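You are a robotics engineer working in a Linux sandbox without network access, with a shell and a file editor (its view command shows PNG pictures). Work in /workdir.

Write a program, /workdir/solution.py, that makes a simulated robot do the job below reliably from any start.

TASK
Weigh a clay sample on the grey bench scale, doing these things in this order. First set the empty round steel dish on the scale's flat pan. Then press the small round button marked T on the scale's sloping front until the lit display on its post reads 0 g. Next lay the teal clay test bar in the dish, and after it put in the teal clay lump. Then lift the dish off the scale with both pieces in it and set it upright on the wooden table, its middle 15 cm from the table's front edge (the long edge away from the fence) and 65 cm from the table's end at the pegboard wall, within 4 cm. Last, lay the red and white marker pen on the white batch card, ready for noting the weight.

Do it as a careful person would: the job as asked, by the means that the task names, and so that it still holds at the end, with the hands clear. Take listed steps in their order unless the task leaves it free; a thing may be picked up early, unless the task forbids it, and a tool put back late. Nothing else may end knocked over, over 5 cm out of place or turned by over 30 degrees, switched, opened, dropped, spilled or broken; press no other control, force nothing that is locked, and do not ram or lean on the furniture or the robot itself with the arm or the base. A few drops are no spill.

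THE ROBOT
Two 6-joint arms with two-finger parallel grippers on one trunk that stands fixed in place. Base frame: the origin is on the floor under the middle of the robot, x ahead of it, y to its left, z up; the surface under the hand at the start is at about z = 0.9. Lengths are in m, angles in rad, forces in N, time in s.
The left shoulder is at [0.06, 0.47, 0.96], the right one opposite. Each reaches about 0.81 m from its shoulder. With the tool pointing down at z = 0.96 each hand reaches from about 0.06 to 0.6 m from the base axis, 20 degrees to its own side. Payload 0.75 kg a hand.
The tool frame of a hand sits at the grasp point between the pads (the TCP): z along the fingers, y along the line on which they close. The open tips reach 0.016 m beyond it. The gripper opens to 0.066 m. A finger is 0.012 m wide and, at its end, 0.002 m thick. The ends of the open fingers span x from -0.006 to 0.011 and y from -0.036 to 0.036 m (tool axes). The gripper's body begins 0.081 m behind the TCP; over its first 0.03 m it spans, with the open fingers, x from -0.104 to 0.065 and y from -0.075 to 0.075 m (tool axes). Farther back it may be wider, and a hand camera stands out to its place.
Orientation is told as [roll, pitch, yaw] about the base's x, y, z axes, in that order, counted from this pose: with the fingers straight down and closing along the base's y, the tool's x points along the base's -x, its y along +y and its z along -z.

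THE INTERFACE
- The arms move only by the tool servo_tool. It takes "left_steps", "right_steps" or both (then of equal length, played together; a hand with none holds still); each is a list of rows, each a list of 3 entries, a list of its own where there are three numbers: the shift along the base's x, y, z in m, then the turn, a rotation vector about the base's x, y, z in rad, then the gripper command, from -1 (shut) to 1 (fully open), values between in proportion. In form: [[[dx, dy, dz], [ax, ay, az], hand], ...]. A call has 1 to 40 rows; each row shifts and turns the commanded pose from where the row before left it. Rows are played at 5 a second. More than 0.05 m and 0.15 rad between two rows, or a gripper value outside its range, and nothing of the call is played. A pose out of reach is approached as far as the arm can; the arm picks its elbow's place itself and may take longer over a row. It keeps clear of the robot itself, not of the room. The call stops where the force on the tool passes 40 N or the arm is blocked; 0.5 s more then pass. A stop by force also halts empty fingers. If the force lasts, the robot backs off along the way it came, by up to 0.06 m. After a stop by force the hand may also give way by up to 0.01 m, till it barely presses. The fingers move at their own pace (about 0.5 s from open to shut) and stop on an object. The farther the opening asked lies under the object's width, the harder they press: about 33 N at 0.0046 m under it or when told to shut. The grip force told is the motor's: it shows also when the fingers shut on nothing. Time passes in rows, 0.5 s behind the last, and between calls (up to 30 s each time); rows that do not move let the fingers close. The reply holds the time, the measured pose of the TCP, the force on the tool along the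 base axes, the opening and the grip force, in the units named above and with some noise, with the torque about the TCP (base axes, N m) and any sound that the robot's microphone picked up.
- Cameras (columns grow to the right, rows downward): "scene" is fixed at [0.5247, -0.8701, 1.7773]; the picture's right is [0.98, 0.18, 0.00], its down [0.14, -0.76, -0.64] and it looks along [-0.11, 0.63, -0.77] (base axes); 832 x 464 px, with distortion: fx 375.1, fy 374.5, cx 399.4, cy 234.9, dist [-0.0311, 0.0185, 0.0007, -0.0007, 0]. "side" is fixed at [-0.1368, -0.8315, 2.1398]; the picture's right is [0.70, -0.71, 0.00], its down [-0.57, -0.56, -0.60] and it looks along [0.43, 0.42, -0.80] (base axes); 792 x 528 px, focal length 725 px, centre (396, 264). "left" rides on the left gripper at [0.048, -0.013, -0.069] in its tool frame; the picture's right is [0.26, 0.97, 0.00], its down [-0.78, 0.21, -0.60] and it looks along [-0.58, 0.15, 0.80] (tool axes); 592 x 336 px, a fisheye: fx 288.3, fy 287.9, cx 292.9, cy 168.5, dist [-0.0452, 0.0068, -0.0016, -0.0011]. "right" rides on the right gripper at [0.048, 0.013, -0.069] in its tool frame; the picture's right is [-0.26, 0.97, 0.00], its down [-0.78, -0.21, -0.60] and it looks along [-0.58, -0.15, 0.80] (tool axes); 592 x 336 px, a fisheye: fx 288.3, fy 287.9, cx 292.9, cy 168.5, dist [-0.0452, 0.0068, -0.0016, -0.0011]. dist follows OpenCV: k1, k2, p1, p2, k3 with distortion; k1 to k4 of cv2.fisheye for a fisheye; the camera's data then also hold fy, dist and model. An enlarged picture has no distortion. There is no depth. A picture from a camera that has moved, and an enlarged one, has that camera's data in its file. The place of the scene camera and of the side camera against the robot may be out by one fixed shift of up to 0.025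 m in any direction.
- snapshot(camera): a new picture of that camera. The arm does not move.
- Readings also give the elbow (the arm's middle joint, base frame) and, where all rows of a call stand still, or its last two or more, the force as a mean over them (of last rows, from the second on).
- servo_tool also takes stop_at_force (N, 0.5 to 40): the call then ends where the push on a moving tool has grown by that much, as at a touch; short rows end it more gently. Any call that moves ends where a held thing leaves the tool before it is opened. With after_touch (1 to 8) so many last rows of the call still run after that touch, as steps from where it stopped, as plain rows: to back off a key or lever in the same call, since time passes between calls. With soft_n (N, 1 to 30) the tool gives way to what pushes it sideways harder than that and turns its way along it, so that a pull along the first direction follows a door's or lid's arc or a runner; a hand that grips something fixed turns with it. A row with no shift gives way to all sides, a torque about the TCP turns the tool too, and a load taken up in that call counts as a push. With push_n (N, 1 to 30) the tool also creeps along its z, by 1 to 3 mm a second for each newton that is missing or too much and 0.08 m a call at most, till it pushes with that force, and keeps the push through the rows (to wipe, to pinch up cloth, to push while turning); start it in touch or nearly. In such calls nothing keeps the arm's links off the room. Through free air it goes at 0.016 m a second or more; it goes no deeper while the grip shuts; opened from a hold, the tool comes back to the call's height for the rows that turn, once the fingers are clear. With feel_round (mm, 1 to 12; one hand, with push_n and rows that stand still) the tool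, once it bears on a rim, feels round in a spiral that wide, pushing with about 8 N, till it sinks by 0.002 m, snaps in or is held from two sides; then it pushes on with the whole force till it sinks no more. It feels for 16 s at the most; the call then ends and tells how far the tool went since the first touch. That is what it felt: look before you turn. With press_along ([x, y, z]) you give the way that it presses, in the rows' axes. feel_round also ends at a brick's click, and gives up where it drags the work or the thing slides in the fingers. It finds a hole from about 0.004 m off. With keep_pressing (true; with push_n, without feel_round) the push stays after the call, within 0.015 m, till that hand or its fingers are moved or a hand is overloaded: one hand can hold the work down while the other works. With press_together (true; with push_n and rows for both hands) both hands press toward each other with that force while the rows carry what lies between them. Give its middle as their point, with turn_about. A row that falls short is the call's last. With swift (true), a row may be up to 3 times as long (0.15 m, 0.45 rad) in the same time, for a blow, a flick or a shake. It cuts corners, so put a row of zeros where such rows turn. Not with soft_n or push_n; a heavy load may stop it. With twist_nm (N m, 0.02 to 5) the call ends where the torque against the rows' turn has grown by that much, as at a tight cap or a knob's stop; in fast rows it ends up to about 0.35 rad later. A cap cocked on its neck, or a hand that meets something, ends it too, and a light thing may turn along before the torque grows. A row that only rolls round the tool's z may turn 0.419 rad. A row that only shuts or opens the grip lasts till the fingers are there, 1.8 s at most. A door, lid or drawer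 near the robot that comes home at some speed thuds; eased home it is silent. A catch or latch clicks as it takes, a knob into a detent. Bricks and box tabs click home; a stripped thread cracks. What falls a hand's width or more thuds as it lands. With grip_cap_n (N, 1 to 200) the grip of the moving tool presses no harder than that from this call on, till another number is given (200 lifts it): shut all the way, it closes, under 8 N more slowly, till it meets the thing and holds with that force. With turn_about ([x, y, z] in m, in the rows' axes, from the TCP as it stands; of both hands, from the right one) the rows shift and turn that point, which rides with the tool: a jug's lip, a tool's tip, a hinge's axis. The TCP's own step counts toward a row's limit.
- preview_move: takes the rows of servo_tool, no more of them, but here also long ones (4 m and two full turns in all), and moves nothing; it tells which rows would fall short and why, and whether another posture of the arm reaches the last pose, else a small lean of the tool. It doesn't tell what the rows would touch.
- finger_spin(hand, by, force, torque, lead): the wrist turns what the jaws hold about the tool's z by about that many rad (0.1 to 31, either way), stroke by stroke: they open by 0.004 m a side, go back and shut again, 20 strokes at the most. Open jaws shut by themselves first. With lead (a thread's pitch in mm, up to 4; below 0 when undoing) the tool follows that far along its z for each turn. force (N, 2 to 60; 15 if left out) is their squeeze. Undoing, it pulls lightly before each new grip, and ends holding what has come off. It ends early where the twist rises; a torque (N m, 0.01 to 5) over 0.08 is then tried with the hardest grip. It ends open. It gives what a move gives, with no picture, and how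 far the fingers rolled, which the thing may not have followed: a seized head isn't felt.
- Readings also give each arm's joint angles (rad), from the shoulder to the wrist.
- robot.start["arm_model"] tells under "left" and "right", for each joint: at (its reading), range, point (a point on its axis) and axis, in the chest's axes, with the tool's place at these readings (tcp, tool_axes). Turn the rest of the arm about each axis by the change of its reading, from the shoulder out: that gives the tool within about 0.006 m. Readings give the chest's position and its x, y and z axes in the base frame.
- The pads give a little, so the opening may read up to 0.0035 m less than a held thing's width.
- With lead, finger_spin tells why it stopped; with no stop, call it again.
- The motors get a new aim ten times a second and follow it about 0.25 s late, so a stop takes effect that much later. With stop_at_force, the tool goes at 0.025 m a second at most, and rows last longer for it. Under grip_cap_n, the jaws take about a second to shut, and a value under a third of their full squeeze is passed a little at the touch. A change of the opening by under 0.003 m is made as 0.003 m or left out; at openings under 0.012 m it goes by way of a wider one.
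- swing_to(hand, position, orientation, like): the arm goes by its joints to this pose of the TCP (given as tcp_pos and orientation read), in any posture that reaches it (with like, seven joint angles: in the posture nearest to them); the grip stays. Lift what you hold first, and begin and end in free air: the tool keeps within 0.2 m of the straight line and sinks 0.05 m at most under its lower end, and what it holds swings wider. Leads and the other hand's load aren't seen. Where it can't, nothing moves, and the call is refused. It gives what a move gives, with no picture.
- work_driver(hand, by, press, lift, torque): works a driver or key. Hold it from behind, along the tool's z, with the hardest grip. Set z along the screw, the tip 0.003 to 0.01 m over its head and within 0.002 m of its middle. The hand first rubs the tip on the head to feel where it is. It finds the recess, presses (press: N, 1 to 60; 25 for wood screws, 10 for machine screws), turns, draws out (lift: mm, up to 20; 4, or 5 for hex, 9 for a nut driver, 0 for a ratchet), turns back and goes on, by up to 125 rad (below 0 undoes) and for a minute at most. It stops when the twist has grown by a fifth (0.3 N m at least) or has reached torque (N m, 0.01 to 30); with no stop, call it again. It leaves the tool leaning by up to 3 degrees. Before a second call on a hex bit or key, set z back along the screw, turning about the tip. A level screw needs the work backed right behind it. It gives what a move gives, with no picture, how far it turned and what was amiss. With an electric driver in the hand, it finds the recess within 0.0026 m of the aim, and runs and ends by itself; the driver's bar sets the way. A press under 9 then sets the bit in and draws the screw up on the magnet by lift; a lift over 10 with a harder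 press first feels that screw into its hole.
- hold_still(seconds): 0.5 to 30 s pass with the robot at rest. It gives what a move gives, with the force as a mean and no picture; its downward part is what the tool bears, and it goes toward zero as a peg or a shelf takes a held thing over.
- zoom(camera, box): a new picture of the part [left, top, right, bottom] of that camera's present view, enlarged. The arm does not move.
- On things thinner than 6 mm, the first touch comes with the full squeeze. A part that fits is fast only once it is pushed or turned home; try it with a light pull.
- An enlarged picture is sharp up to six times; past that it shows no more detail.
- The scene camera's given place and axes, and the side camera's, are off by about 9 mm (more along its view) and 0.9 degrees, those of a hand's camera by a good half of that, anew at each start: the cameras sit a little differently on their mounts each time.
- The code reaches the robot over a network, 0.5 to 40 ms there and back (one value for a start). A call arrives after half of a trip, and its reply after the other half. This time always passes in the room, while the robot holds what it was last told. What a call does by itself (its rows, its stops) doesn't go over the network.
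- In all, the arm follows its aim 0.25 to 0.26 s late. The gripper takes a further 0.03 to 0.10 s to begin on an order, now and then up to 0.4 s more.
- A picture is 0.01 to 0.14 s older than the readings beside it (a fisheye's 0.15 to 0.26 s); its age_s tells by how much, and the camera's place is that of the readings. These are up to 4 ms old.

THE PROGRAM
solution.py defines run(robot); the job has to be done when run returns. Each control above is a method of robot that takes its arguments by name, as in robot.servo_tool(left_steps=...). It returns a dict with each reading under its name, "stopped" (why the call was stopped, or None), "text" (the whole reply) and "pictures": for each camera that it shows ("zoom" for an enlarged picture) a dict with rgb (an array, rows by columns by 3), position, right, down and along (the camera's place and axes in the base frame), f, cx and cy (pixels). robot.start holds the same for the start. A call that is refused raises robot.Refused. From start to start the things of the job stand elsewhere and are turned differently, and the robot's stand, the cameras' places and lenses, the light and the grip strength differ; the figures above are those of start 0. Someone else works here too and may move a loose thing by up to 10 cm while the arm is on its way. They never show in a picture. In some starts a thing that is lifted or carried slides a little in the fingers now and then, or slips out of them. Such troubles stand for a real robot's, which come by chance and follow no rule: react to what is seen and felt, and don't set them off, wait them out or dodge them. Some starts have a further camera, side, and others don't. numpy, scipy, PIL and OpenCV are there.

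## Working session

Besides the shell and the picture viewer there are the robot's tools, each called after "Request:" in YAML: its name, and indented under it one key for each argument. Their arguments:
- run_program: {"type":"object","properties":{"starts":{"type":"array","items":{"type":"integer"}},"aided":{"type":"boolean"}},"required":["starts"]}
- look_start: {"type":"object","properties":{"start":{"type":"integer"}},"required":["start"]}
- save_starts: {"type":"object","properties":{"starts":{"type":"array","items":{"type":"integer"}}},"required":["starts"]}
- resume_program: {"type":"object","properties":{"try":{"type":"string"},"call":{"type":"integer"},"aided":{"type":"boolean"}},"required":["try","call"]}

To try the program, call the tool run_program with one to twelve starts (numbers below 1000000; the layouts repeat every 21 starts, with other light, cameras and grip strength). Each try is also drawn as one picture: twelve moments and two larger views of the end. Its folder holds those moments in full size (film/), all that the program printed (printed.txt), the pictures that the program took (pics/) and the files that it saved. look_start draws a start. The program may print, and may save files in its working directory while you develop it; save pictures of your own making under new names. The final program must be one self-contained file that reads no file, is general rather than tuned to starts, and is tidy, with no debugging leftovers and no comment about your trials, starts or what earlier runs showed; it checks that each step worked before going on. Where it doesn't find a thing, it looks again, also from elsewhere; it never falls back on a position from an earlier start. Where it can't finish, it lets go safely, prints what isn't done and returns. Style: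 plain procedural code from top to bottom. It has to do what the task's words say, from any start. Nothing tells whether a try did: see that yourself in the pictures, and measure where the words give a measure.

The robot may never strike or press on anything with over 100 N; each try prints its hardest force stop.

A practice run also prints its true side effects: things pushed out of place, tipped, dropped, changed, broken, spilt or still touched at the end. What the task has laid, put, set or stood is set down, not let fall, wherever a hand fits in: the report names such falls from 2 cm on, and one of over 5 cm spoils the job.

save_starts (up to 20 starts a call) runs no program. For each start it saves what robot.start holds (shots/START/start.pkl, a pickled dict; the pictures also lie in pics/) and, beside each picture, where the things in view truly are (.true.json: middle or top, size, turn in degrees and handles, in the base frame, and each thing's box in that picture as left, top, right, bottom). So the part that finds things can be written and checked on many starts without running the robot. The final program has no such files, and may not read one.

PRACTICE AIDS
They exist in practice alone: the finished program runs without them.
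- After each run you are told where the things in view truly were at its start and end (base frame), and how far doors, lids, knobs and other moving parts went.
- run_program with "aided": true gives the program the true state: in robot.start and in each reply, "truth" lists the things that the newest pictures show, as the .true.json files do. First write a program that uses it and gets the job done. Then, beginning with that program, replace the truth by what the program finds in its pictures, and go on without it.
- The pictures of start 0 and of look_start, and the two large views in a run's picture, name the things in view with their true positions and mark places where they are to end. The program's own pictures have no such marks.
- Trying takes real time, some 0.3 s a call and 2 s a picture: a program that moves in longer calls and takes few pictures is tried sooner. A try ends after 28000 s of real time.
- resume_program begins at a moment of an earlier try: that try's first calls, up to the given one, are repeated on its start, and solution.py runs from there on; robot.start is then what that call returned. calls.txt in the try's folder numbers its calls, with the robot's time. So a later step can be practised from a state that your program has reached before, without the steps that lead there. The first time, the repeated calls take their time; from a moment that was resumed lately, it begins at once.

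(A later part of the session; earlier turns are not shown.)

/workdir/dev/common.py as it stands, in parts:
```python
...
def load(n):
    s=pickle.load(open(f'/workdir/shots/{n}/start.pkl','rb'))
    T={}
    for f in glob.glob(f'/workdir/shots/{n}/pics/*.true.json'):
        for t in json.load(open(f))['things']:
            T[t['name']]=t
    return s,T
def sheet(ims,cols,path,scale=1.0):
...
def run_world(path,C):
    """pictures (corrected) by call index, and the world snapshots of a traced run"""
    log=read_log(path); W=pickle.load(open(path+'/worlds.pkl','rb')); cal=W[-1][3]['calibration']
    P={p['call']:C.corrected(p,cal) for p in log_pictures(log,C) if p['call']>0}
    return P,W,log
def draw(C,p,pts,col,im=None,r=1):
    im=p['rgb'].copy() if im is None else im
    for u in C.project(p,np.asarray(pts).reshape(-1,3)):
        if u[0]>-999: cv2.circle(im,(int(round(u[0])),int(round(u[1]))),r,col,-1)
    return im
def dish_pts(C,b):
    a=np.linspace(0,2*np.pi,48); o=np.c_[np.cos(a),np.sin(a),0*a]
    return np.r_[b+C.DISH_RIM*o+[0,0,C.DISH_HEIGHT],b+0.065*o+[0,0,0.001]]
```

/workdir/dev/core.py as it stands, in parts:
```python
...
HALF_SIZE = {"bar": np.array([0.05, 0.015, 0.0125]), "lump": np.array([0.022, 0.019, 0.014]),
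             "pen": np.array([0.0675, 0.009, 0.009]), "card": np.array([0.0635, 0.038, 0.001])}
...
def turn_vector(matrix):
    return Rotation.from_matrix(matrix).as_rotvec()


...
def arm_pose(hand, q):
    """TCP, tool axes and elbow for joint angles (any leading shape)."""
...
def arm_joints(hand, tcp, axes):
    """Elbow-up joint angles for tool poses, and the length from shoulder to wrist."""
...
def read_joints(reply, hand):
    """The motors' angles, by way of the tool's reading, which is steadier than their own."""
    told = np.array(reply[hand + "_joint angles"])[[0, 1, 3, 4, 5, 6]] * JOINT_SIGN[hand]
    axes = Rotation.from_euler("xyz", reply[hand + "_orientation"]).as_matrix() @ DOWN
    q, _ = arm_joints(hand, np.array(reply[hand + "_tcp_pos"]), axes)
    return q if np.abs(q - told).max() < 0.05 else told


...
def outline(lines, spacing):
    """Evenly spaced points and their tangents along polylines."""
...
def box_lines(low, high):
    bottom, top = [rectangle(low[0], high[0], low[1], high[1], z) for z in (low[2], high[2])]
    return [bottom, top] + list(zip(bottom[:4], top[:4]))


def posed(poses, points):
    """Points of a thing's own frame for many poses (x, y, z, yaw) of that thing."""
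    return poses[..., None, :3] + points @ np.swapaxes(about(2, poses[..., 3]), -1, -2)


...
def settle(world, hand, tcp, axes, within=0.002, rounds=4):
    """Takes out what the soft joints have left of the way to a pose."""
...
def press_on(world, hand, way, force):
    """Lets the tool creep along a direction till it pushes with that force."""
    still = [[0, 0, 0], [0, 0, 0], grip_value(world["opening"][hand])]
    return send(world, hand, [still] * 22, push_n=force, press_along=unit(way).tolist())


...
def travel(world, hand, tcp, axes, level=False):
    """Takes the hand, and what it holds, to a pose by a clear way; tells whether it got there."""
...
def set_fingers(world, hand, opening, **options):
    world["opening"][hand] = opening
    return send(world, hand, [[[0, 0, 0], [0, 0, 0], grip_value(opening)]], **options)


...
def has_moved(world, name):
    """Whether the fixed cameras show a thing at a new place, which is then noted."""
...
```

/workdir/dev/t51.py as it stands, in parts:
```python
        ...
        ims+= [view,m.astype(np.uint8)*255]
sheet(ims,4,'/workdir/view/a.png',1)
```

```bash
cd /workdir/dev; cat > nt.sh <<'E'
#!/bin/bash
# nt.sh run from to : short notes
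sed -e 's/stopped in row \([0-9]*\) (\([a-z]*\) hand): the force on the tool passed its limit at \([0-9]*\) N (the readings are from after the stop); the commanded pose is now the measured one/F\3@\1/' -e 's/; the commanded pose is now the measured one//' -e 's/ TRUE.*//' -e 's/ \+/ /g' -e 's/ deg \[[^]]*\]//' /workdir/runs/$1/notes.txt | awk -v a=${2:-0} -v b=${3:-9999} '$1>=a && $1<=b {$2=""; print}' | cut -c1-150 | grep -v "${4:-settle.*None\|set_fingers.*force 0\.[0-9]\|travel.*True\|press_on.*None\|has_moved.*False}"
E
chmod +x nt.sh; ./nt.sh 019_start7 55; echo; ./nt.sh 019_start4 55
```

```text
55  find (from 55) dish [0.7459 0.2492 0.9 ] err mm [ 1.9 -4.8]
55  find (from 55) bar [ 0.5861 -0.2403 0.9125 1.195 ] err mm [ 1.1 -3.3] yaw -5
55  find (from 55) lump [ 0.486 -0.3775 0.914 0.2054] err mm [-1. -5.5] yaw 12
55  find (from 55) pen [ 0.5877 -0.4707 0.909 0.0017] err mm [ 0.7 -5.7] yaw -1
55  find (from 55) card [ 0.7721 -0.366 0.901 2.448 ] err mm [ 1.1 -7. ] yaw 0
55  look_round (from 0) scale [ 0.6173 -0.0142 -0.0113] front 0.22400000000000014 end 0.9330000000000013 clutter [[ 0.882 -0.465 0.0525 0.085 ]]
55  choose_move (from 55) dish left tilt 47 roll 1 tcp [-0.0026 0.0684 0.0289] stretch 0.550/0.582 from [0.7459 0.2492 0.9 0.5236 0. ] to [ 0.577 -0.0
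59  find (from 59) dish [0.7459 0.25 0.9 ] err mm [ 1.9 -4. ]
68  set_fingers (from 67) 0.000 -> 0.0048 force 33.2
77  set_down (from 73) True z over -0.0035
78  set_fingers (from 77) 0.026 -> 0.0266 force 1.0
84  find (from 84) dish [ 0.5858 -0.034 1.005 ] err mm [ 1.8 -4. ]
89  find_button (from 89) [ 0.4507 -0.0743 0.9655]
90  set_fingers (from 89) 0.000 -> 0.0000 force 23.6
94  !! heard click
101  display_reads_zero (from 101) True
101  choose_move (from 101) bar right tilt 43 roll 1 tcp [-0.0322 -0. 0.0116] stretch 0.483/0.580 from [ 0.5861 -0.2403 0.9125 1.195 0. ] to [ 0.5953 
105  find (from 105) bar [ 0.587 -0.2431 0.9125 1.2618] err mm [ 2. -6.1] yaw -1
111  set_fingers (from 110) 0.000 -> 0.0296 force 13.2
121  find (from 121) dish [ 0.5843 -0.0404 1.005 ] err mm [ 0.3 -10.4]
126  set_down (from 121) True z over -0.0009
132  find (from 132) bar [ 0.5974 -0.04 1.031 1.0748] err mm [ 3.4 -7. ] yaw -0
132  choose_move (from 132) lump right tilt 43 roll 1 tcp [-0.003 -0. 0.0021] stretch 0.339/0.590 from [ 0.486 -0.3775 0.914 5.965 0. ] to [ 0.5481 -0
137  find (from 137) lump [ 0.4851 -0.378 0.914 0.3251] err mm [-1.9 -6. ] yaw 19
142  set_fingers (from 141) 0.000 -> 0.0378 force 13.9
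150  find (from 150) dish [ 0.5853 -0.0385 1.005 ] err mm [ 2.3 -8.5]
154  set_down (from 150) True z over -0.0098
160  find (from 160) lump [ 0.5527 -0.0239 1.0325 0.7942] err mm [ 0.7 -6.9] yaw 21
160  choose_move (from 160) dish left tilt 47 roll 1 tcp [-0.0026 0.0684 0.0289] stretch 0.585/0.353 from [ 0.5858 -0.034 1.005 0. 0. ] to [0.374 0.28
165  find (from 165) dish [ 0.5838 -0.0352 1.005 ] err mm [ 1.8 -4.2]
171  set_fingers (from 170) 0.000 -> 0.0036 force 32.8
173  STOPPED F40@5
174  set_fingers (from 173) 0.000 -> 0.0042 force 32.8
175  STOPPED F40@6
176  set_fingers (from 175) 0.000 -> 0.0042 force 33.1
177  STOPPED F40@8
177  travel (from 172) False off mm [ 268.8 -233.4 76.7] force [ 5.2 -4.2 4.4]
178  set_fingers (from 177) 0.000 -> 0.0042 force 32.7
184  STOPPED F40@2
184  press_on (from 183) F40@2 way [-0.03 -0.22 -0.98] push 5 tcp [0.5817 0.0426 1.0701] force [-19. 19.3 -12.7] width 0.0042
185  set_down (from 179) False z over 0.0533
186  STOPPED F40@7
186  press_on (from 185) F40@7 way [-0. -0. -1.] push 5 tcp [0.5782 0.0458 1.0484] force [-13.5 12.3 -9.4] width 0.0042
192  find (from 192) dish [ 0.5785 -0.0179 1.005 ] err mm [ 2.5 -4.9]
192  find (from 192) bar [ 0.5849 -0.0304 1.031 1.0956] err mm [ -2.1 -12.4] yaw 4
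192  find (from 192) lump [0.5481 0.0011 1.0325 0.752 ] err mm [ 3.1 -2.9] yaw 21
192  choose_move (from 192) dish left tilt 40 roll 1 tcp [-0.0036 0.069 0.03 ] stretch 0.586/0.341 from [ 0.5785 -0.0179 1.005 0. 0. ] to [0.374 0.283
196  find (from 196) dish [ 0.5777 -0.0175 1.005 ] err mm [ 1.7 -4.5]
205  set_fingers (from 204) 0.000 -> 0.0038 force 33.3
208  STOPPED F40@5
209  set_fingers (from 208) 0.000 -> 0.0042 force 33.2
210  STOPPED F40@7
211  set_fingers (from 210) 0.000 -> 0.0042 force 32.8
213  STOPPED F40@4
213  travel (from 207) False off mm [ 255.1 -201. 104.9] force [ 4. -3.5 1.1]
214  set_fingers (from 213) 0.000 -> 0.0042 force 32.7
219  STOPPED F40@1
219  settle (from 215) F40@1 off mm [-0.7 -0.7 -1.6] force [ 0. -0.9 -0.8]
220  set_down (from 215) False z over 0.0479
221  STOPPED F40@7
221  press_on (from 220) F40@7 way [-0. -0. -1.] push 5 tcp [0.5687 0.0665 1.0479] force [-16.5 14.5 -12.4] width 0.0042
227  find (from 227) dish [0.5692 0.0035 1.005 ] err mm [ 2.2 -5.5]
227  find (from 227) bar [ 0.5757 -0.0076 1.031 1.0472] err mm [ -1.3 -11.6] yaw 4
227  find (from 227) lump [0.5412 0.0234 1.0325 1.2454] err mm [ 4.2 -2.6] yaw 51
227  choose_move (from 227) dish left tilt 40 roll 1 tcp [-0.0036 0.069 0.03 ] stretch 0.566/0.341 from [0.5692 0.0035 1.005 0. 0. ] to [0.374 0.283 0
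232  find (from 232) dish [0.5688 0.0048 1.005 ] err mm [ 1.8 -4.2]
241  set_fingers (from 240) 0.000 -> 0.0044 force 32.7
245  STOPPED F40@1
246  set_fingers (from 245) 0.000 -> 0.0050 force 32.7
247  STOPPED F40@6
248  set_fingers (from 247) 0.000 -> 0.0050 force 33.4
250  STOPPED F40@6
250  travel (from 243) False off mm [ 254.6 -195.1 128.2] force [-9.5 7.6 -7.9]
251  set_fingers (from 250) 0.000 -> 0.0050 force 32.8
259  set_down (from 252) True z over -0.0017
265  find (from 265) dish [0.5715 0.0082 1.005 ] err mm [ 2.5 -4.8]
265  find (from 265) bar [ 0.5613 -0.0349 1.0175 0.9614] err mm [-15.7 -45.9] yaw 0
265  find (from 265) lump [0.5968 0.0263 1.0325 0.7878] err mm [57.8 -4.7] yaw 26
265  choose_move (from 265) bar NONE
269  find (from 269) bar [0.6031 0.0373 1.0175 0.9578] err mm [26.1 26.3] yaw -0
269  choose_move (from 269) bar NONE
273  find (from 273) bar [0.5776 0.0056 1.031 0.9752] err mm [ 0.6 -5.4] yaw 1
273  choose_move (from 273) dish left tilt 33 roll 1 tcp [-0.004 0.0694 0.0309] stretch 0.583/0.327 from [0.5715 0.0082 1.005 0.2618 0. ] to [0.374 0.
279  find (from 279) dish [0.5711 0.0086 1.005 ] err mm [ 2.1 -4.4]
288  set_fingers (from 287) 0.000 -> 0.0024 force 32.8
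292  STOPPED F40@2
293  set_fingers (from 292) 0.000 -> 0.0024 force 33.1
295  STOPPED F40@4
296  set_fingers (from 295) 0.000 -> 0.0024 force 32.7
297  STOPPED F40@5
297  travel (from 291) False off mm [ 238.8 -199. 82.2] force [-1.8 0.9 -3. ]
298  set_fingers (from 297) 0.000 -> 0.0024 force 33.3
299  STOPPED F40@5
300  set_fingers (from 299) 0.000 -> 0.0024 force 33.3
301  STOPPED F40@3
302  set_fingers (from 301) 0.000 -> 0.0024 force 32.8
309  set_down (from 303) True z over -0.0010
314  find (from 314) dish [0.5713 0.0109 1.005 ] err mm [ 2.3 -5.1]
314  find (from 314) bar [0.5765 0.0064 1.031 0.9578] err mm [-0.5 -7.6] yaw 3
314  find (from 314) lump [ 0.5464 0.0281 1.0325 -0.6573] err mm [ 6.4 -5.9] yaw -55
314  choose_move (from 314) dish left tilt 40 roll 0 tcp [0.0012 0.0702 0.0333] stretch 0.567/0.344 from [0.5713 0.0109 1.005 0. 0. ] to [0.374 0.283 
319  find (from 319) dish [0.5601 0.0119 1.005 ] err mm [-8.9 -4.1]
326  set_fingers (from 325) 0.000 -> 0.0032 force 33.0
330  STOPPED F40@5
331  set_fingers (from 330) 0.000 -> 0.0034 force 33.1
332  STOPPED F40@5
333  set_fingers (from 332) 0.000 -> 0.0034 force 32.2
334  STOPPED F40@8
334  travel (from 329) False off mm [ 150. -219.2 91. ] force [-8. 6.4 -7.4]
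335  set_fingers (from 334) 0.000 -> 0.0034 force 33.2
342  set_down (from 336) True z over -0.0015
347  find (from 347) dish [0.5593 0.0199 1.005 ] err mm [ 0.3 -4.1]
347  find (from 347) bar None
347  find (from 347) lump [0.6056 0.0345 1.0325 0.5082] err mm [ 69.6 -13.5] yaw 24
351  find (from 351) bar [0.5664 0.0209 1.031 0.6491] err mm [ 0.4 -5.1] yaw -1
351  choose_move (from 351) dish left tilt 33 roll 0 tcp [0.004 0.0694 0.0309] stretch 0.570/0.323 from [0.5593 0.0199 1.005 1.309 0. ] to [0.374 0.28
356  find (from 356) dish [0.5596 0.0191 1.005 ] err mm [ 0.6 -4.9]
365  set_fingers (from 364) 0.000 -> 0.0030 force 33.1
366  STOPPED F40@11
369  STOPPED F40@3
370  set_fingers (from 369) 0.000 -> 0.0032 force 33.0
371  STOPPED F40@6
372  set_fingers (from 371) 0.000 -> 0.0032 force 33.4
373  STOPPED F40@10
373  travel (from 368) False off mm [ 167.3 -271. 102.6] force [10. -5.4 5. ]
374  set_fingers (from 373) 0.000 -> 0.0032 force 33.2
380  set_down (from 375) True z over 0.0008
385  find (from 385) dish [0.5602 0.0168 1.005 ] err mm [ 2.2 -5.2]
385  find (from 385) bar None
385  find (from 385) lump [0.5489 0.0045 1.0325 0.7616] err mm [ 14.9 -42.5] yaw 40
388  find (from 388) bar [0.5641 0.0207 1.031 0.6612] err mm [ 1.1 -3.3] yaw -0
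388  choose_move (from 388) dish left tilt 33 roll 0 tcp [0.004 0.0694 0.0309] stretch 0.572/0.323 from [0.5602 0.0168 1.005 1.309 0. ] to [0.374 0.28
392  find (from 392) dish [0.5594 0.0176 1.005 ] err mm [ 1.4 -4.4]
399  set_fingers (from 398) 0.000 -> 0.0032 force 32.7
400  STOPPED F40@11
402  STOPPED F40@4
403  set_fingers (from 402) 0.000 -> 0.0034 force 33.1
409  set_down (from 405) True z over 0.0008
415  find (from 415) dish [0.3743 0.2862 0.9 ] err mm [ 5.3 -1.8]
415  find (from 415) bar [0.3584 0.3115 0.926 1.3173] err mm [-14.6 23.5] yaw 66
415  find (from 415) lump None
415  choose_move (from 415) bar NONE
418  find (from 418) bar [0.3769 0.2853 0.926 0.1286] err mm [ 3.9 -2.7] yaw -2
421  find (from 421) lump [ 0.362 0.3146 0.9275 -0.256 ] err mm [ 3. -8.4] yaw 10
421  choose_move (from 421) pen right tilt 36 roll 0 tcp [-0.0172 0. 0.0106] stretch 0.411/0.587 from [ 0.5877 -0.4707 0.909 0.0017 0. ] to [ 0.7583 -
426  find (from 426) pen [ 0.5858 -0.4688 0.909 0. ] err mm [-1.2 -3.8] yaw -1
431  set_fingers (from 430) 0.000 -> 0.0158 force 19.3
438  find (from 438) card [ 0.7711 -0.3659 0.901 2.4324] err mm [ 0.1 -6.9] yaw -1
443  set_down (from 438) True z over -0.0018
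449  find (from 449) pen [ 0.7629 -0.3523 0.909 0.0923] err mm [ 3.9 -5.3] yaw -1
454  find (from 454) dish [0.3728 0.2839 0.9 ] err mm [ 3.8 -4.1]
454  find (from 454) pen [ 0.76 -0.3522 0.909 0.0872] err mm [ 1. -5.2] yaw -1
454  find (from 454) card [ 0.7702 -0.3624 0.901 2.4394] err mm [ 0.2 -7.4] yaw -0

55  find (from 55) dish [0.7438 0.3024 0.9 ] err mm [ 9.8 -6.6]
55  find (from 55) bar [ 0.6779 -0.3015 0.9125 2.965 ] err mm [ 9.9 -3.5] yaw 6
55  find (from 55) lump [ 0.531 -0.3445 0.914 -1.568 ] err mm [ 6. -4.5] yaw 26
55  find (from 55) pen [ 0.5964 -0.5177 0.909 0.3317] err mm [ 6.4 -2.7] yaw 0
55  find (from 55) card [ 0.8145 -0.3849 0.901 0.458 ] err mm [ 8.5 -3.9] yaw -1
55  look_round (from 0) scale [ 0.679 -0.0677 0.0022] front 0.2780000000000002 end 0.8790000000000014 clutter [[ 0.948 -0.511 0.0488 0.085 ]]
55  choose_move (from 55) dish left tilt 33 roll 0 tcp [0.004 0.0694 0.0309] stretch 0.563/0.506 from [0.7438 0.3024 0.9 1.8326 0. ] to [ 0.368 -0.097
59  find (from 59) dish [0.743 0.3036 0.9 ] err mm [ 9. -5.4]
68  set_fingers (from 67) 0.000 -> 0.0024 force 32.9
76  set_down (from 73) True z over -0.0050
82  find (from 82) dish [ 0.3699 -0.0973 0.9 ] err mm [ 7.9 -4.3]
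82  choose_move (from 82) dish right tilt 24 roll 1 tcp [-0.0038 0.0698 0.0316] stretch 0.373/0.582 from [ 0.3699 -0.0973 0.9 2.0944 0. ] to [ 0.6392 
87  find (from 87) dish [ 0.3734 -0.0966 0.9 ] err mm [11.4 -3.6]
91  set_fingers (from 90) 0.000 -> 0.0038 force 33.1
100  set_down (from 95) True z over -0.0039
101  set_fingers (from 100) 0.026 -> 0.0264 force 1.1
105  find (from 105) dish [ 0.6422 -0.1338 1.005 ] err mm [11.2 -3.8]
110  find_button (from 110) [ 0.5141 -0.124 0.966 ]
111  set_fingers (from 110) 0.000 -> 0.0000 force 22.6
116  !! heard click
122  find_button (from 122) [ 0.5141 -0.124 0.966 ]
123  set_fingers (from 122) 0.000 -> 0.0000 force 25.8
130  !! heard click
136  find_button (from 136) [ 0.5141 -0.124 0.966 ]
137  set_fingers (from 136) 0.000 -> 0.0000 force 24.9
146  !! heard click
152  find_button (from 152) [ 0.5141 -0.124 0.966 ]
153  set_fingers (from 152) 0.000 -> 0.0000 force 26.0
160  !! heard click
166  find_button (from 166) [ 0.5141 -0.124 0.966 ]
167  set_fingers (from 166) 0.000 -> 0.0000 force 25.5
172  !! heard click
178  find_button (from 178) [ 0.5141 -0.124 0.966 ]
179  set_fingers (from 178) 0.000 -> 0.0000 force 26.1
186  !! heard click
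192  find_button (from 192) [ 0.5141 -0.124 0.966 ]
193  set_fingers (from 192) 0.000 -> 0.0000 force 22.6
200  !! heard click
206  find_button (from 206) [ 0.5141 -0.124 0.966 ]
207  set_fingers (from 206) 0.000 -> 0.0000 force 25.3
216  !! heard click
222  find_button (from 222) [ 0.5141 -0.124 0.966 ]
223  set_fingers (from 222) 0.000 -> 0.0000 force 25.8
231  !! heard click
237  find_button (from 237) [ 0.5141 -0.124 0.966 ]
238  set_fingers (from 237) 0.000 -> 0.0000 force 23.0
245  !! heard click
251  find_button (from 251) [ 0.5141 -0.124 0.966 ]
252  set_fingers (from 251) 0.000 -> 0.0000 force 25.7
261  !! heard click
267  find_button (from 267) [ 0.5141 -0.124 0.966 ]
268  set_fingers (from 267) 0.000 -> 0.0000 force 26.0
276  !! heard click
282  find_button (from 282) [ 0.5141 -0.124 0.966 ]
283  set_fingers (from 282) 0.000 -> 0.0000 force 24.9
288  !! heard click
294  find_button (from 294) [ 0.5141 -0.124 0.966 ]
295  set_fingers (from 294) 0.000 -> 0.0000 force 25.6
304  !! heard click
310  find_button (from 310) [ 0.515 -0.123 0.9665]
311  set_fingers (from 310) 0.000 -> 0.0000 force 22.2
317  !! heard click
323  find_button (from 323) [ 0.5141 -0.124 0.966 ]
324  set_fingers (from 323) 0.000 -> 0.0000 force 26.2
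332  !! heard click
338  find_button (from 338) [ 0.5141 -0.124 0.966 ]
339  set_fingers (from 338) 0.000 -> 0.0000 force 25.8
347  !! heard click
353  find_button (from 353) [ 0.5141 -0.123 0.966 ]
354  set_fingers (from 353) 0.000 -> 0.0000 force 25.7
361  !! heard click
367  find_button (from 367) [ 0.5141 -0.124 0.966 ]
368  set_fingers (from 367) 0.000 -> 0.0000 force 26.0
374  !! heard click
380  find_button (from 380) [ 0.515 -0.123 0.9665]
381  set_fingers (from 380) 0.000 -> 0.0000 force 22.1
386  !! heard click
392  find_button (from 392) [ 0.5141 -0.124 0.966 ]
393  set_fingers (from 392) 0.000 -> 0.0000 force 25.3
402  !! heard click
```

```bash
cd /workdir/dev; export OMP_NUM_THREADS=1 OPENBLAS_NUM_THREADS=1; cat > t52.py <<'E'
from common import *
import core as C, sys
def jac(hand,q):
    tcp,ax,_=C.arm_pose(hand,q); J=np.zeros((6,6))
    for k in range(6):
        d=np.zeros(6); d[k]=1e-5; t2,a2,_=C.arm_pose(hand,q+d)
        J[:3,k]=(t2-tcp)/1e-5; J[3:,k]=C.turn_vector(a2@ax.T)/1e-5
    return J
if __name__=='__main__':
  for run in ('019_start0','019_start7','019_start8','019_start4'):
    log=pickle.load(open('/workdir/runs/'+run+'/log.pkl','rb')); prev=log[0][2]; rows={'left':[],'right':[]}
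    for i,(n,kw,r) in enumerate(log):
        if 'left_joint angles' not in r: continue
        for h in rows:
            if h+'_steps' in kw and not r['stopped'] and 'push_n' not in kw:
                q=C.read_joints(r,h); dq=q-C.read_joints(prev,h)
                tau=jac(h,q).T@np.r_[r[h+'_force'],r[h+'_ft_torque']]
                rows[h].append(np.r_[tau,dq,r[h+'_width']])
        prev=r
    for h in rows:
        a=np.array(rows[h]); print(run,h,len(a),[ '%.2f/%.2f'%(np.median(a[a[:,6+k]>0.03,k]),np.median(a[a[:,6+k]<-0.03,k])) for k in range(6)], np.round(np.percentile(np.abs(a[:,:6]),95,0),2))
E
python t52.py
```

```text
019_start0 left 11 ['-0.27/0.25', '1.50/0.07', '-4.45/5.19', '0.21/0.10', '-2.45/3.87', '-0.05/0.05'] [1.97 3.54 6.37 0.55 4.94 0.08]
019_start0 right 128 ['-0.21/0.27', '1.53/-0.02', '-3.09/5.35', '0.18/-0.19', '0.38/-0.43', '-0.01/0.04'] [1.58 5.46 6.92 0.58 5.99 0.11]
019_start7 left 212 ['-0.28/0.31', '1.36/0.07', '-3.80/5.54', '0.21/-0.16', '2.41/-2.24', '0.02/0.02'] [2.03 7.68 7.85 0.53 6.56 0.22]
019_start7 right 80 ['-0.30/0.17', '1.05/1.00', '-3.45/4.16', '0.12/-0.05', '-0.20/-0.23', '-0.00/0.01'] [2.25 4.85 6.31 0.75 5.9  0.09]
019_start8 left 101 ['-0.20/0.45', '2.49/0.86', '-3.94/6.34', '0.04/-0.16', '1.59/-0.82', '0.01/0.03'] [1.49 7.41 8.1  0.56 6.84 0.11]
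019_start8 right 159 ['-0.23/0.25', '-0.83/2.99', '-2.13/2.31', '-0.22/-0.10', '-0.47/-0.07', '-0.02/0.01'] [ 2.03 10.88  7.22  0.86  4.18  0.33]
019_start4 left 31 ['-0.19/0.18', '0.57/2.20', '-2.70/3.84', '-0.10/-0.15', '-1.56/0.10', '-0.03/0.03'] [1.18 6.79 5.97 0.38 4.68 0.09]
019_start4 right 264 ['-0.03/0.05', '0.34/3.92', '-4.34/3.47', '0.04/-0.25', '-0.10/-0.39', '-0.02/0.06'] [2.13 4.45 5.97 0.56 4.53 0.08]
```

```bash
cd /workdir/dev; export OMP_NUM_THREADS=1 OPENBLAS_NUM_THREADS=1; cat > t53.py <<'E'
from common import *
import core as C, sys
from t52 import jac
log=pickle.load(open('/workdir/runs/'+sys.argv[1]+'/log.pkl','rb')); h=sys.argv[2]
for i in range(int(sys.argv[3]),int(sys.argv[4])):
    n,kw,r=log[i]
    if h+'_steps' not in kw: continue
    q=C.read_joints(r,h); tcp,ax,_=C.arm_pose(h,q); st=C.arm_joints(h,tcp,ax)[1]
    tau=jac(h,q).T@np.r_[r[h+'_force'],r[h+'_ft_torque']]
    rows=kw[h+'_steps']
    print(i,'n',len(rows),'row3',np.round(np.array(rows[min(2,len(rows)-1)][0])*1e3,1),'tcp',np.round(tcp*1e3),'st %.3f'%st,'q',np.round(q,2),'F',np.round(r[h+'_force']),'tau',np.round(tau,1),(r['stopped'] or '')[11:17])
E
python t53.py 019_start7 left 170 187; python t53.py 019_start8 left 267 279;  python t53.py 019_start0 right 67 81
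```

```text
170 n 3 row3 [0.1 0.1 0.4] tcp [ 580.   38. 1032.] st 0.583 q [-0.8   0.73  0.75  0.45  0.95  2.13] F [-11.  11.  -7.] tau [ 1.1  3.1  4.3 -0.3  2.8  0. ] 
171 n 1 row3 [0. 0. 0.] tcp [ 580.   37. 1033.] st 0.582 q [-0.8   0.73  0.76  0.44  0.94  2.14] F [ 19. -21.   9.] tau [-2.4 -3.4 -6.3  0.3 -4.8  0.1] 
172 n 10 row3 [0.  3.2 8.9] tcp [ 577.   50. 1095.] st 0.599 q [-0.78  0.76  0.49  0.37  1.17  2.28] F [-22.  22. -18.] tau [ 2.4  7.7  8.7 -0.1  6.8  0.2] 
173 n 5 row3 [-4.2  7.5 13.3] tcp [ 574.   62. 1088.] st 0.599 q [-0.77  0.75  0.49  0.36  1.23  2.31] F [ 3. -2.  1.] tau [ 0.3 -0.1 -0.4  0.4 -0.4  0.2] row 5 
174 n 1 row3 [0. 0. 0.] tcp [ 574.   62. 1088.] st 0.600 q [-0.77  0.76  0.48  0.36  1.24  2.31] F [ 0.  0. -1.] tau [0.4 1.  0.7 0.2 0.5 0.2] 
175 n 7 row3 [-2.7  4.3  8.1] tcp [ 570.   68. 1077.] st 0.599 q [-0.77  0.75  0.51  0.35  1.27  2.34] F [-10.   9.  -6.] tau [1.  3.1 3.9 0.2 3.5 0.2] row 6 
176 n 1 row3 [0. 0. 0.] tcp [ 570.   68. 1078.] st 0.599 q [-0.77  0.75  0.51  0.35  1.27  2.34] F [-3.  2. -0.] tau [0.2 0.5 1.1 0.2 1.3 0.2] 
177 n 10 row3 [-1.6  2.5  5. ] tcp [ 566.   73. 1071.] st 0.598 q [-0.77  0.75  0.52  0.34  1.3   2.36] F [ 5. -4.  4.] tau [ 0.1 -1.5 -1.6  0.5 -1.   0.2] row 8 
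178 n 1 row3 [0. 0. 0.] tcp [ 566.   73. 1070.] st 0.598 q [-0.77  0.75  0.52  0.34  1.3   2.36] F [ 4. -4.  2.] tau [-0.3 -0.1 -0.5  0.3 -0.5  0.2] 
179 n 5 row3 [ 6.9 -8.9  9. ] tcp [ 579.   52. 1087.] st 0.598 q [-0.78  0.75  0.53  0.38  1.15  2.26] F [ 14. -11.   4.] tau [-0.2  0.1 -2.1  0.3 -2.9  0.2] 
180 n 4 row3 [ 0.5 -1.1 -4.8] tcp [ 582.   49. 1063.] st 0.592 q [-0.78  0.74  0.63  0.4   1.07  2.21] F [ 22. -22.   5.] tau [-2.   0.6 -3.8  0.1 -4.7  0.2] 
181 n 3 row3 [-0.1  0.   2.7] tcp [ 582.   49. 1063.] st 0.592 q [-0.78  0.74  0.63  0.4   1.07  2.21] F [ 12. -12.  -3.] tau [-0.8  4.4  0.6 -0.3 -1.6  0.1] 
182 n 3 row3 [-0.2  0.1  2.8] tcp [ 582.   48. 1068.] st 0.593 q [-0.78  0.74  0.61  0.4   1.07  2.21] F [  2.  -1. -12.] tau [ 0.1  8.5  5.1 -0.5  1.3  0.2] 
183 n 3 row3 [-0.3  0.4  1.5] tcp [ 582.   48. 1074.] st 0.594 q [-0.78  0.74  0.6   0.4   1.08  2.21] F [ 21. -20.  -2.] tau [-1.4  4.9 -0.8 -0.3 -3.7  0.2] 
184 n 22 row3 [0. 0. 0.] tcp [ 582.   48. 1070.] st 0.593 q [-0.78  0.74  0.61  0.41  1.08  2.22] F [-19.  19. -13.] tau [ 1.9  5.3  7.1 -0.1  5.5  0.2] row 2 
185 n 5 row3 [-1.7  1.9  9.6] tcp [ 577.   52. 1087.] st 0.597 q [-0.78  0.74  0.54  0.39  1.15  2.25] F [ 10. -12.   2.] tau [-1.4  1.2 -1.   0.  -2.   0.3] 
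186 n 22 row3 [0. 0. 0.] tcp [ 578.   51. 1048.] st 0.589 q [-0.78  0.73  0.67  0.4   1.07  2.22] F [-14.  12.  -9.] tau [ 0.7  4.7  5.7 -0.2  4.   0.2] row 7 
267 n 1 row3 [0. 0. 0.] tcp [ 450.   32. 1034.] st 0.576 q [-0.89  0.59  0.83  0.14  1.35  2.  ] F [-1.  1.  4.] tau [-0.2 -2.1 -1.   0.2  0.2  0.1] 
268 n 12 row3 [-0.9  3.1  9. ] tcp [ 447.   42. 1089.] st 0.599 q [-0.88  0.67  0.49  0.13  1.63  2.04] F [-21.  24. -21.] tau [ 0.4  7.9  9.3 -0.2  7.4  0. ] 
269 n 3 row3 [-0.3  0.3  2.3] tcp [ 447.   41. 1091.] st 0.599 q [-0.88  0.67  0.5   0.13  1.62  2.04] F [ 13. -17.   7.] tau [-1.1 -0.6 -3.1 -0.1 -3.6  0.1] 
270 n 5 row3 [-5.   8.2 13.3] tcp [ 436.   60. 1115.] st 0.599 q [-0.87  0.62  0.49  0.13  1.7   2.05] F [  8. -11.  -5.] tau [-0.9  4.8  0.8 -0.2 -2.4  0.1] 
271 n 24 row3 [1.3 8.1 0.2] tcp [ 438.   64. 1117.] st 0.598 q [-0.87  0.6   0.52  0.14  1.69  2.03] F [-20.  24. -23.] tau [1.  7.9 9.4 0.1 7.3 0. ] row 3 
272 n 1 row3 [0. 0. 0.] tcp [ 437.   64. 1116.] st 0.598 q [-0.87  0.6   0.53  0.14  1.68  2.03] F [-17.  21. -20.] tau [1.1 6.7 8.1 0.2 6.3 0. ] 
273 n 40 row3 [1.8 2.7 0.7] tcp [ 443.   68. 1094.] st 0.590 q [-0.87  0.57  0.65  0.17  1.61  1.93] F [-13.  14. -14.] tau [ 0.3  4.8  6.2 -0.2  4.4 -0. ] row 6 
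274 n 1 row3 [0. 0. 0.] tcp [ 443.   68. 1093.] st 0.590 q [-0.87  0.57  0.66  0.17  1.61  1.93] F [-15.  18. -16.] tau [1.  5.8 7.5 0.  5.3 0. ] 
275 n 10 row3 [-1.1  1.8  5.2] tcp [ 434.   81. 1129.] st 0.601 q [-0.87  0.6   0.46  0.17  1.78  1.96] F [-16.  18. -21.] tau [ 0.4  6.8  7.5 -0.2  5.8  0. ] 
276 n 40 row3 [2.1 0.4 0.7] tcp [ 446.   81. 1112.] st 0.595 q [-0.87  0.58  0.58  0.21  1.68  1.86] F [ 7. -9.  6.] tau [-0.6 -0.7 -1.9  0.1 -1.8  0. ] row 8 
277 n 1 row3 [0. 0. 0.] tcp [ 445.   81. 1111.] st 0.595 q [-0.87  0.58  0.58  0.21  1.69  1.86] F [-20.  23. -21.] tau [ 1.1  6.6  8.7 -0.2  6.8  0. ] 
278 n 6 row3 [-1.1 -8.8 -4.3] tcp [ 448.   48. 1098.] st 0.598 q [-0.87  0.64  0.52  0.13  1.62  2.03] F [-20.  24. -18.] tau [1.  7.  9.1 0.1 7.8 0. ] 
67 n 1 row3 [0. 0. 0.] tcp [467.  59. 932.] st 0.585 q [ 0.86  0.87  0.72  0.23  1.04 -1.15] F [-19. -22.   0.] tau [1.1 0.4 4.7 0.1 4.7 0.1] 
68 n 10 row3 [-2.9 -0.8  8.6] tcp [460.  56. 986.] st 0.597 q [ 0.86  0.87  0.54  0.21  1.23 -1.09] F [-22. -25. -12.] tau [ 1.3  6.8  8.6 -0.1  6.8  0.1] 
69 n 3 row3 [-0.7  0.   2.6] tcp [459.  57. 988.] st 0.598 q [ 0.87  0.87  0.53  0.2   1.24 -1.09] F [ 8.  9. -0.] tau [-0.7  0.8 -1.1 -0.1 -1.9  0.1] 
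70 n 3 row3 [-0.5 -0.2  2.1] tcp [458.  56. 980.] st 0.596 q [ 0.87  0.86  0.56  0.2   1.22 -1.09] F [8. 7. 3.] tau [-1.  -1.8 -2.5  0.  -2.   0.1] row 3 
71 n 1 row3 [0. 0. 0.] tcp [458.  56. 979.] st 0.596 q [ 0.87  0.87  0.56  0.2   1.23 -1.09] F [9. 9. 3.] tau [-1.4 -1.5 -2.6 -0.1 -2.3  0.1] 
72 n 5 row3 [-4.2 -2.2 13.5] tcp [447.  51. 991.] st 0.599 q [ 0.88  0.87  0.5   0.19  1.32 -1.05] F [ -0.  -2. -12.] tau [-0.6  7.8  4.7 -0.4  1.1  0.1] 
73 n 20 row3 [  6.5 -11.   13.1] tcp [ 452.   50. 1003.] st 0.599 q [ 0.87  0.85  0.5   0.19  1.31 -1.05] F [-22. -28. -12.] tau [ 0.3  6.3  8.4 -0.4  7.3  0. ] row 3 
74 n 1 row3 [0. 0. 0.] tcp [ 451.   50. 1003.] st 0.599 q [ 0.87  0.85  0.5   0.19  1.31 -1.05] F [-17. -20. -10.] tau [ 0.9  5.   6.5 -0.1  5.5  0. ] 
75 n 7 row3 [-3.1 -2.1  8.1] tcp [ 439.   43. 1011.] st 0.599 q [ 0.88  0.84  0.49  0.18  1.38 -1.02] F [  4.   4. -11.] tau [-0.5  6.9  3.3 -0.3 -0.2  0.1] 
76 n 36 row3 [ 6.2 -1.2  7.3] tcp [ 438.   42. 1020.] st 0.599 q [ 0.88  0.81  0.51  0.18  1.37 -1.02] F [-4. -6. -2.] tau [-0.2  1.4  1.9 -0.2  1.8  0. ] row 3 
77 n 1 row3 [0. 0. 0.] tcp [ 438.   42. 1007.] st 0.597 q [ 0.88  0.82  0.54  0.18  1.35 -1.02] F [17. 20.  5.] tau [-0.9 -1.7 -4.6  0.  -4.8  0.1] 
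78 n 40 row3 [ 3.8 -0.6  4.3] tcp [ 447.   40. 1003.] st 0.594 q [ 0.87  0.8   0.6   0.18  1.29 -1.03] F [-11. -14.  -6.] tau [ 0.4  3.5  4.8 -0.1  3.9  0. ] row 6 
79 n 1 row3 [0. 0. 0.] tcp [446.  40. 996.] st 0.592 q [ 0.87  0.8   0.62  0.18  1.28 -1.03] F [14. 15.  5.] tau [-1.4 -1.9 -4.1 -0.1 -3.6  0.1] 
80 n 4 row3 [ 0.6  5.5 -2.5] tcp [ 454.   56. 1002.] st 0.594 q [ 0.87  0.81  0.59  0.21  1.21 -1.1 ] F [-24. -28. -13.] tau [ 1.4  6.9  9.4 -0.2  7.4  0.1] 
```

```bash
cd /workdir/dev; export OMP_NUM_THREADS=1 OPENBLAS_NUM_THREADS=1; cat > t54.py <<'E'
from common import *
import core as C,sys
ims=[]; cache={}
for a in sys.argv[1:]:
    run,c=a.split(':'); c=int(c)
    if run not in cache: cache={run:run_world('/workdir/runs/'+run,C)}
    P,W,log=cache[run]
    p=P[c]; im=p['rgb'].copy()
    after=[w for w in W if w[0]>c]
    w=(after[0] if after else W[-1])[3]
    for n in ('bar','lump','pen','card'):
        x=w['last'].get(n)
        if x is not None and len(x)==4:
            pts=C.outline(C.box_lines(-C.HALF_SIZE[n],C.HALF_SIZE[n]),0.004)[0]
            im=draw(C,p,C.posed(x,pts),(255,0,0) if n=='bar' else (255,255,0),im,0)
    im=draw(C,p,dish_pts(C,w['last']['dish']),(0,255,0),im)
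    cv2.putText(im,a[4:],(5,20),0,0.6,(255,0,255),2); ims.append(cv2.resize(im,(592,336)))
sheet(ims,3,'/workdir/view/a.png',0.85)
E
python t54.py 019_start7:265 019_start7:269 019_start7:273 019_start7:319 019_start7:347 019_start7:415 019_start0:114 019_start0:186 019_start0:210
```

```text
(no output)
```

View /workdir/view/a.png

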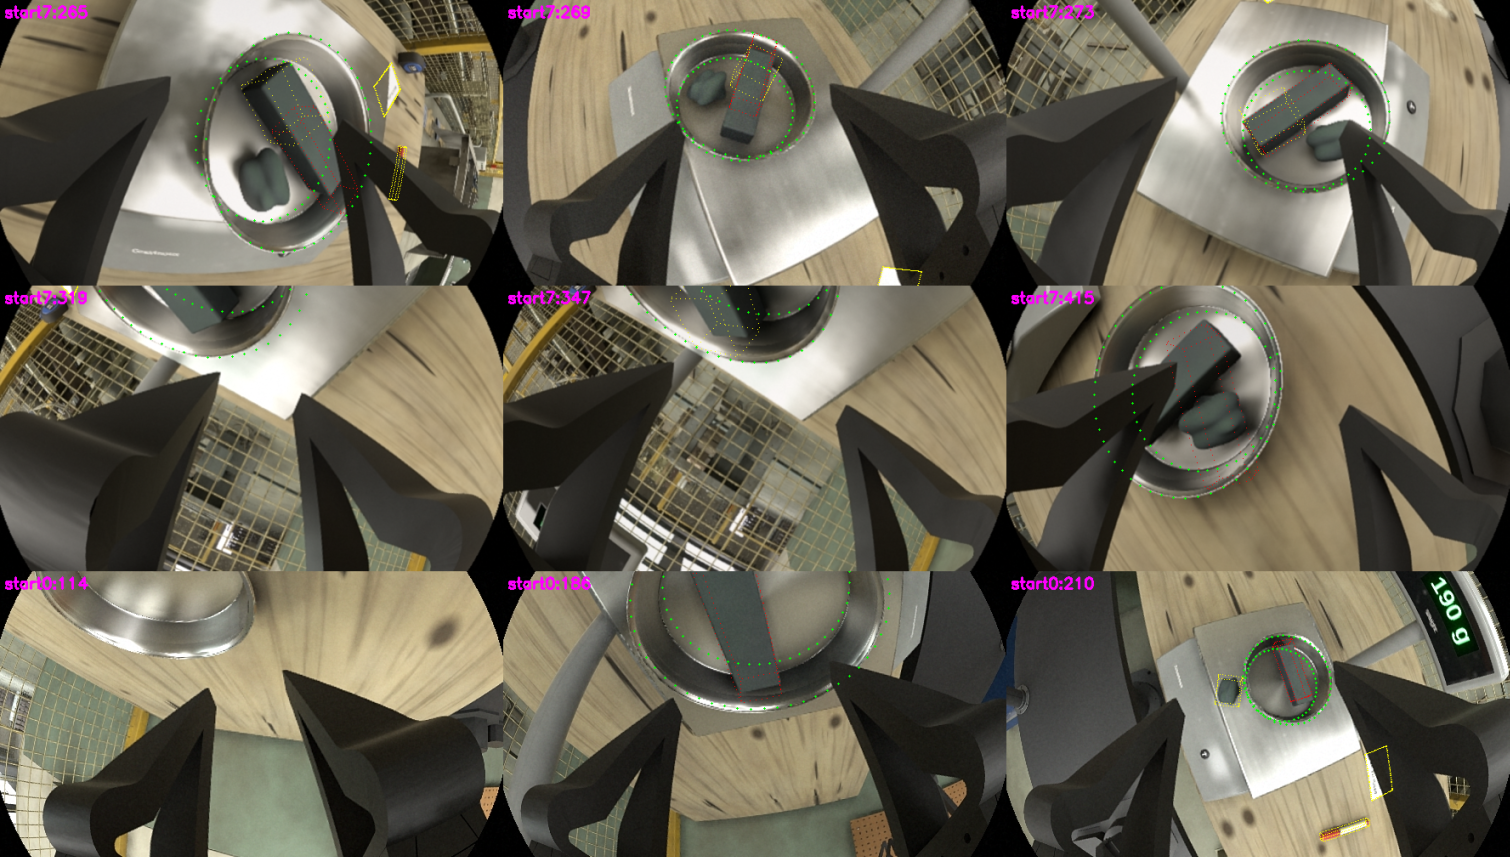

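```bash
cd /workdir/dev; export OMP_NUM_THREADS=1 OPENBLAS_NUM_THREADS=1; python - <<'E'
from common import *
import core as C
log=pickle.load(open('/workdir/runs/019_start0/log.pkl','rb'))
for i in range(194,201):
    n,kw,r=log[i]
    rows=kw.get('right_steps',[])
    print(i,n,len(rows),'t',r['t'],r['right_tcp_pos'],'w',r['right_width'],r['right_gripper_force'],{k:v for k,v in kw.items() if 'steps' not in k},r['stopped'],[ (t['name'],t['centre']) for t in r.get('truth',[]) if 'lump' in t['name']])
print([k for k in log[199][2]])
print(np.round([x[0] for x in log[199][1]['right_steps']],4)[:6], np.round([x[1] for x in log[199][1]['right_steps']],3)[:4])
E
sed -n 196,202p /workdir/runs/019_start0/calls.txt | cut -c1-250; ls /workdir/runs/019_start0/ /workdir/runs/019_start0/film
```

```text
194 servo_tool 4 t 432.2 [0.3622, -0.6065, 0.9195] w 0.0658 0.1 {} None [('clay lump', [0.362, -0.608, 0.909])]
195 servo_tool 1 t 434.7 [0.3618, -0.6068, 0.917] w 0.0357 16.0 {'grip_cap_n': 15} None [('clay lump', [0.361, -0.608, 0.909])]
196 servo_tool 9 t 437.1 [0.3593, -0.6058, 0.9701] w 0.0357 16.0 {} None [('clay lump', [0.358, -0.606, 0.962])]
197 servo_tool 4 t 438.4 [0.3623, -0.607, 0.983] w 0.0357 15.8 {} None [('clay lump', [0.362, -0.608, 0.975])]
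198 servo_tool 23 t 443.6 [0.3686, -0.2945, 1.1714] w 0.0355 14.3 {} None [('clay lump', [0.369, -0.295, 1.163])]
199 servo_tool 9 t 445.0 [0.3718, -0.292, 1.1702] w 0.0 0.0 {} stopped in row 1 (right hand): the held thing left the tool; the commanded pose is now the measured one [('clay lump', [0.388, -0.235, 1.014])]
200 servo_tool 1 t 445.8 [0.3718, -0.2921, 1.1702] w 0.0 0.0 {} None [('clay lump', [0.388, -0.235, 1.014])]
['stopped', 't', 'left_tcp_pos', 'left_orientation', 'left_force', 'left_ft_torque', 'left_width', 'left_gripper_force', 'left_joint angles', 'left_elbow', 'right_tcp_pos', 'right_orientation', 'right_force', 'right_ft_torque', 'right_width', 'right_gripper_force', 'right_joint angles', 'right_elbow', "right joints allow a turn about the tool's z of", 'chest position', 'chest axes', 'heard', 'stops so far', 'stopped in row 1 (right hand)', 'truth', 'pictures']
[[ 0.004  0.003 -0.003]
 [ 0.009  0.005 -0.005]
 [ 0.013  0.008 -0.009]
 [ 0.012  0.008 -0.009]
 [ 0.012  0.007 -0.01 ]
 [ 0.012  0.007 -0.01 ]] [[-0.002  0.     0.   ]
 [-0.003  0.001  0.001]
 [-0.005  0.001  0.001]
 [-0.005  0.001  0.001]]
196 437.1 s servo_tool
197 438.4 s servo_tool
198 443.6 s servo_tool
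199 445.0 s servo_tool
200 445.8 s servo_tool
201 446.8 s servo_tool
202 449.5 s servo_tool
/workdir/runs/019_start0/:
calls.txt
film
film.png
log.pkl
notes.txt
pics
printed.txt
solution.py
worlds.pkl

/workdir/runs/019_start0/film:
00_0s.png
01_23s.png
02_42s.png
03_65s.png
04_89s.png
05_127s.png
06_158s.png
07_203s.png
08_270s.png
09_346s.png
10_393s.png
11_482s.png
```

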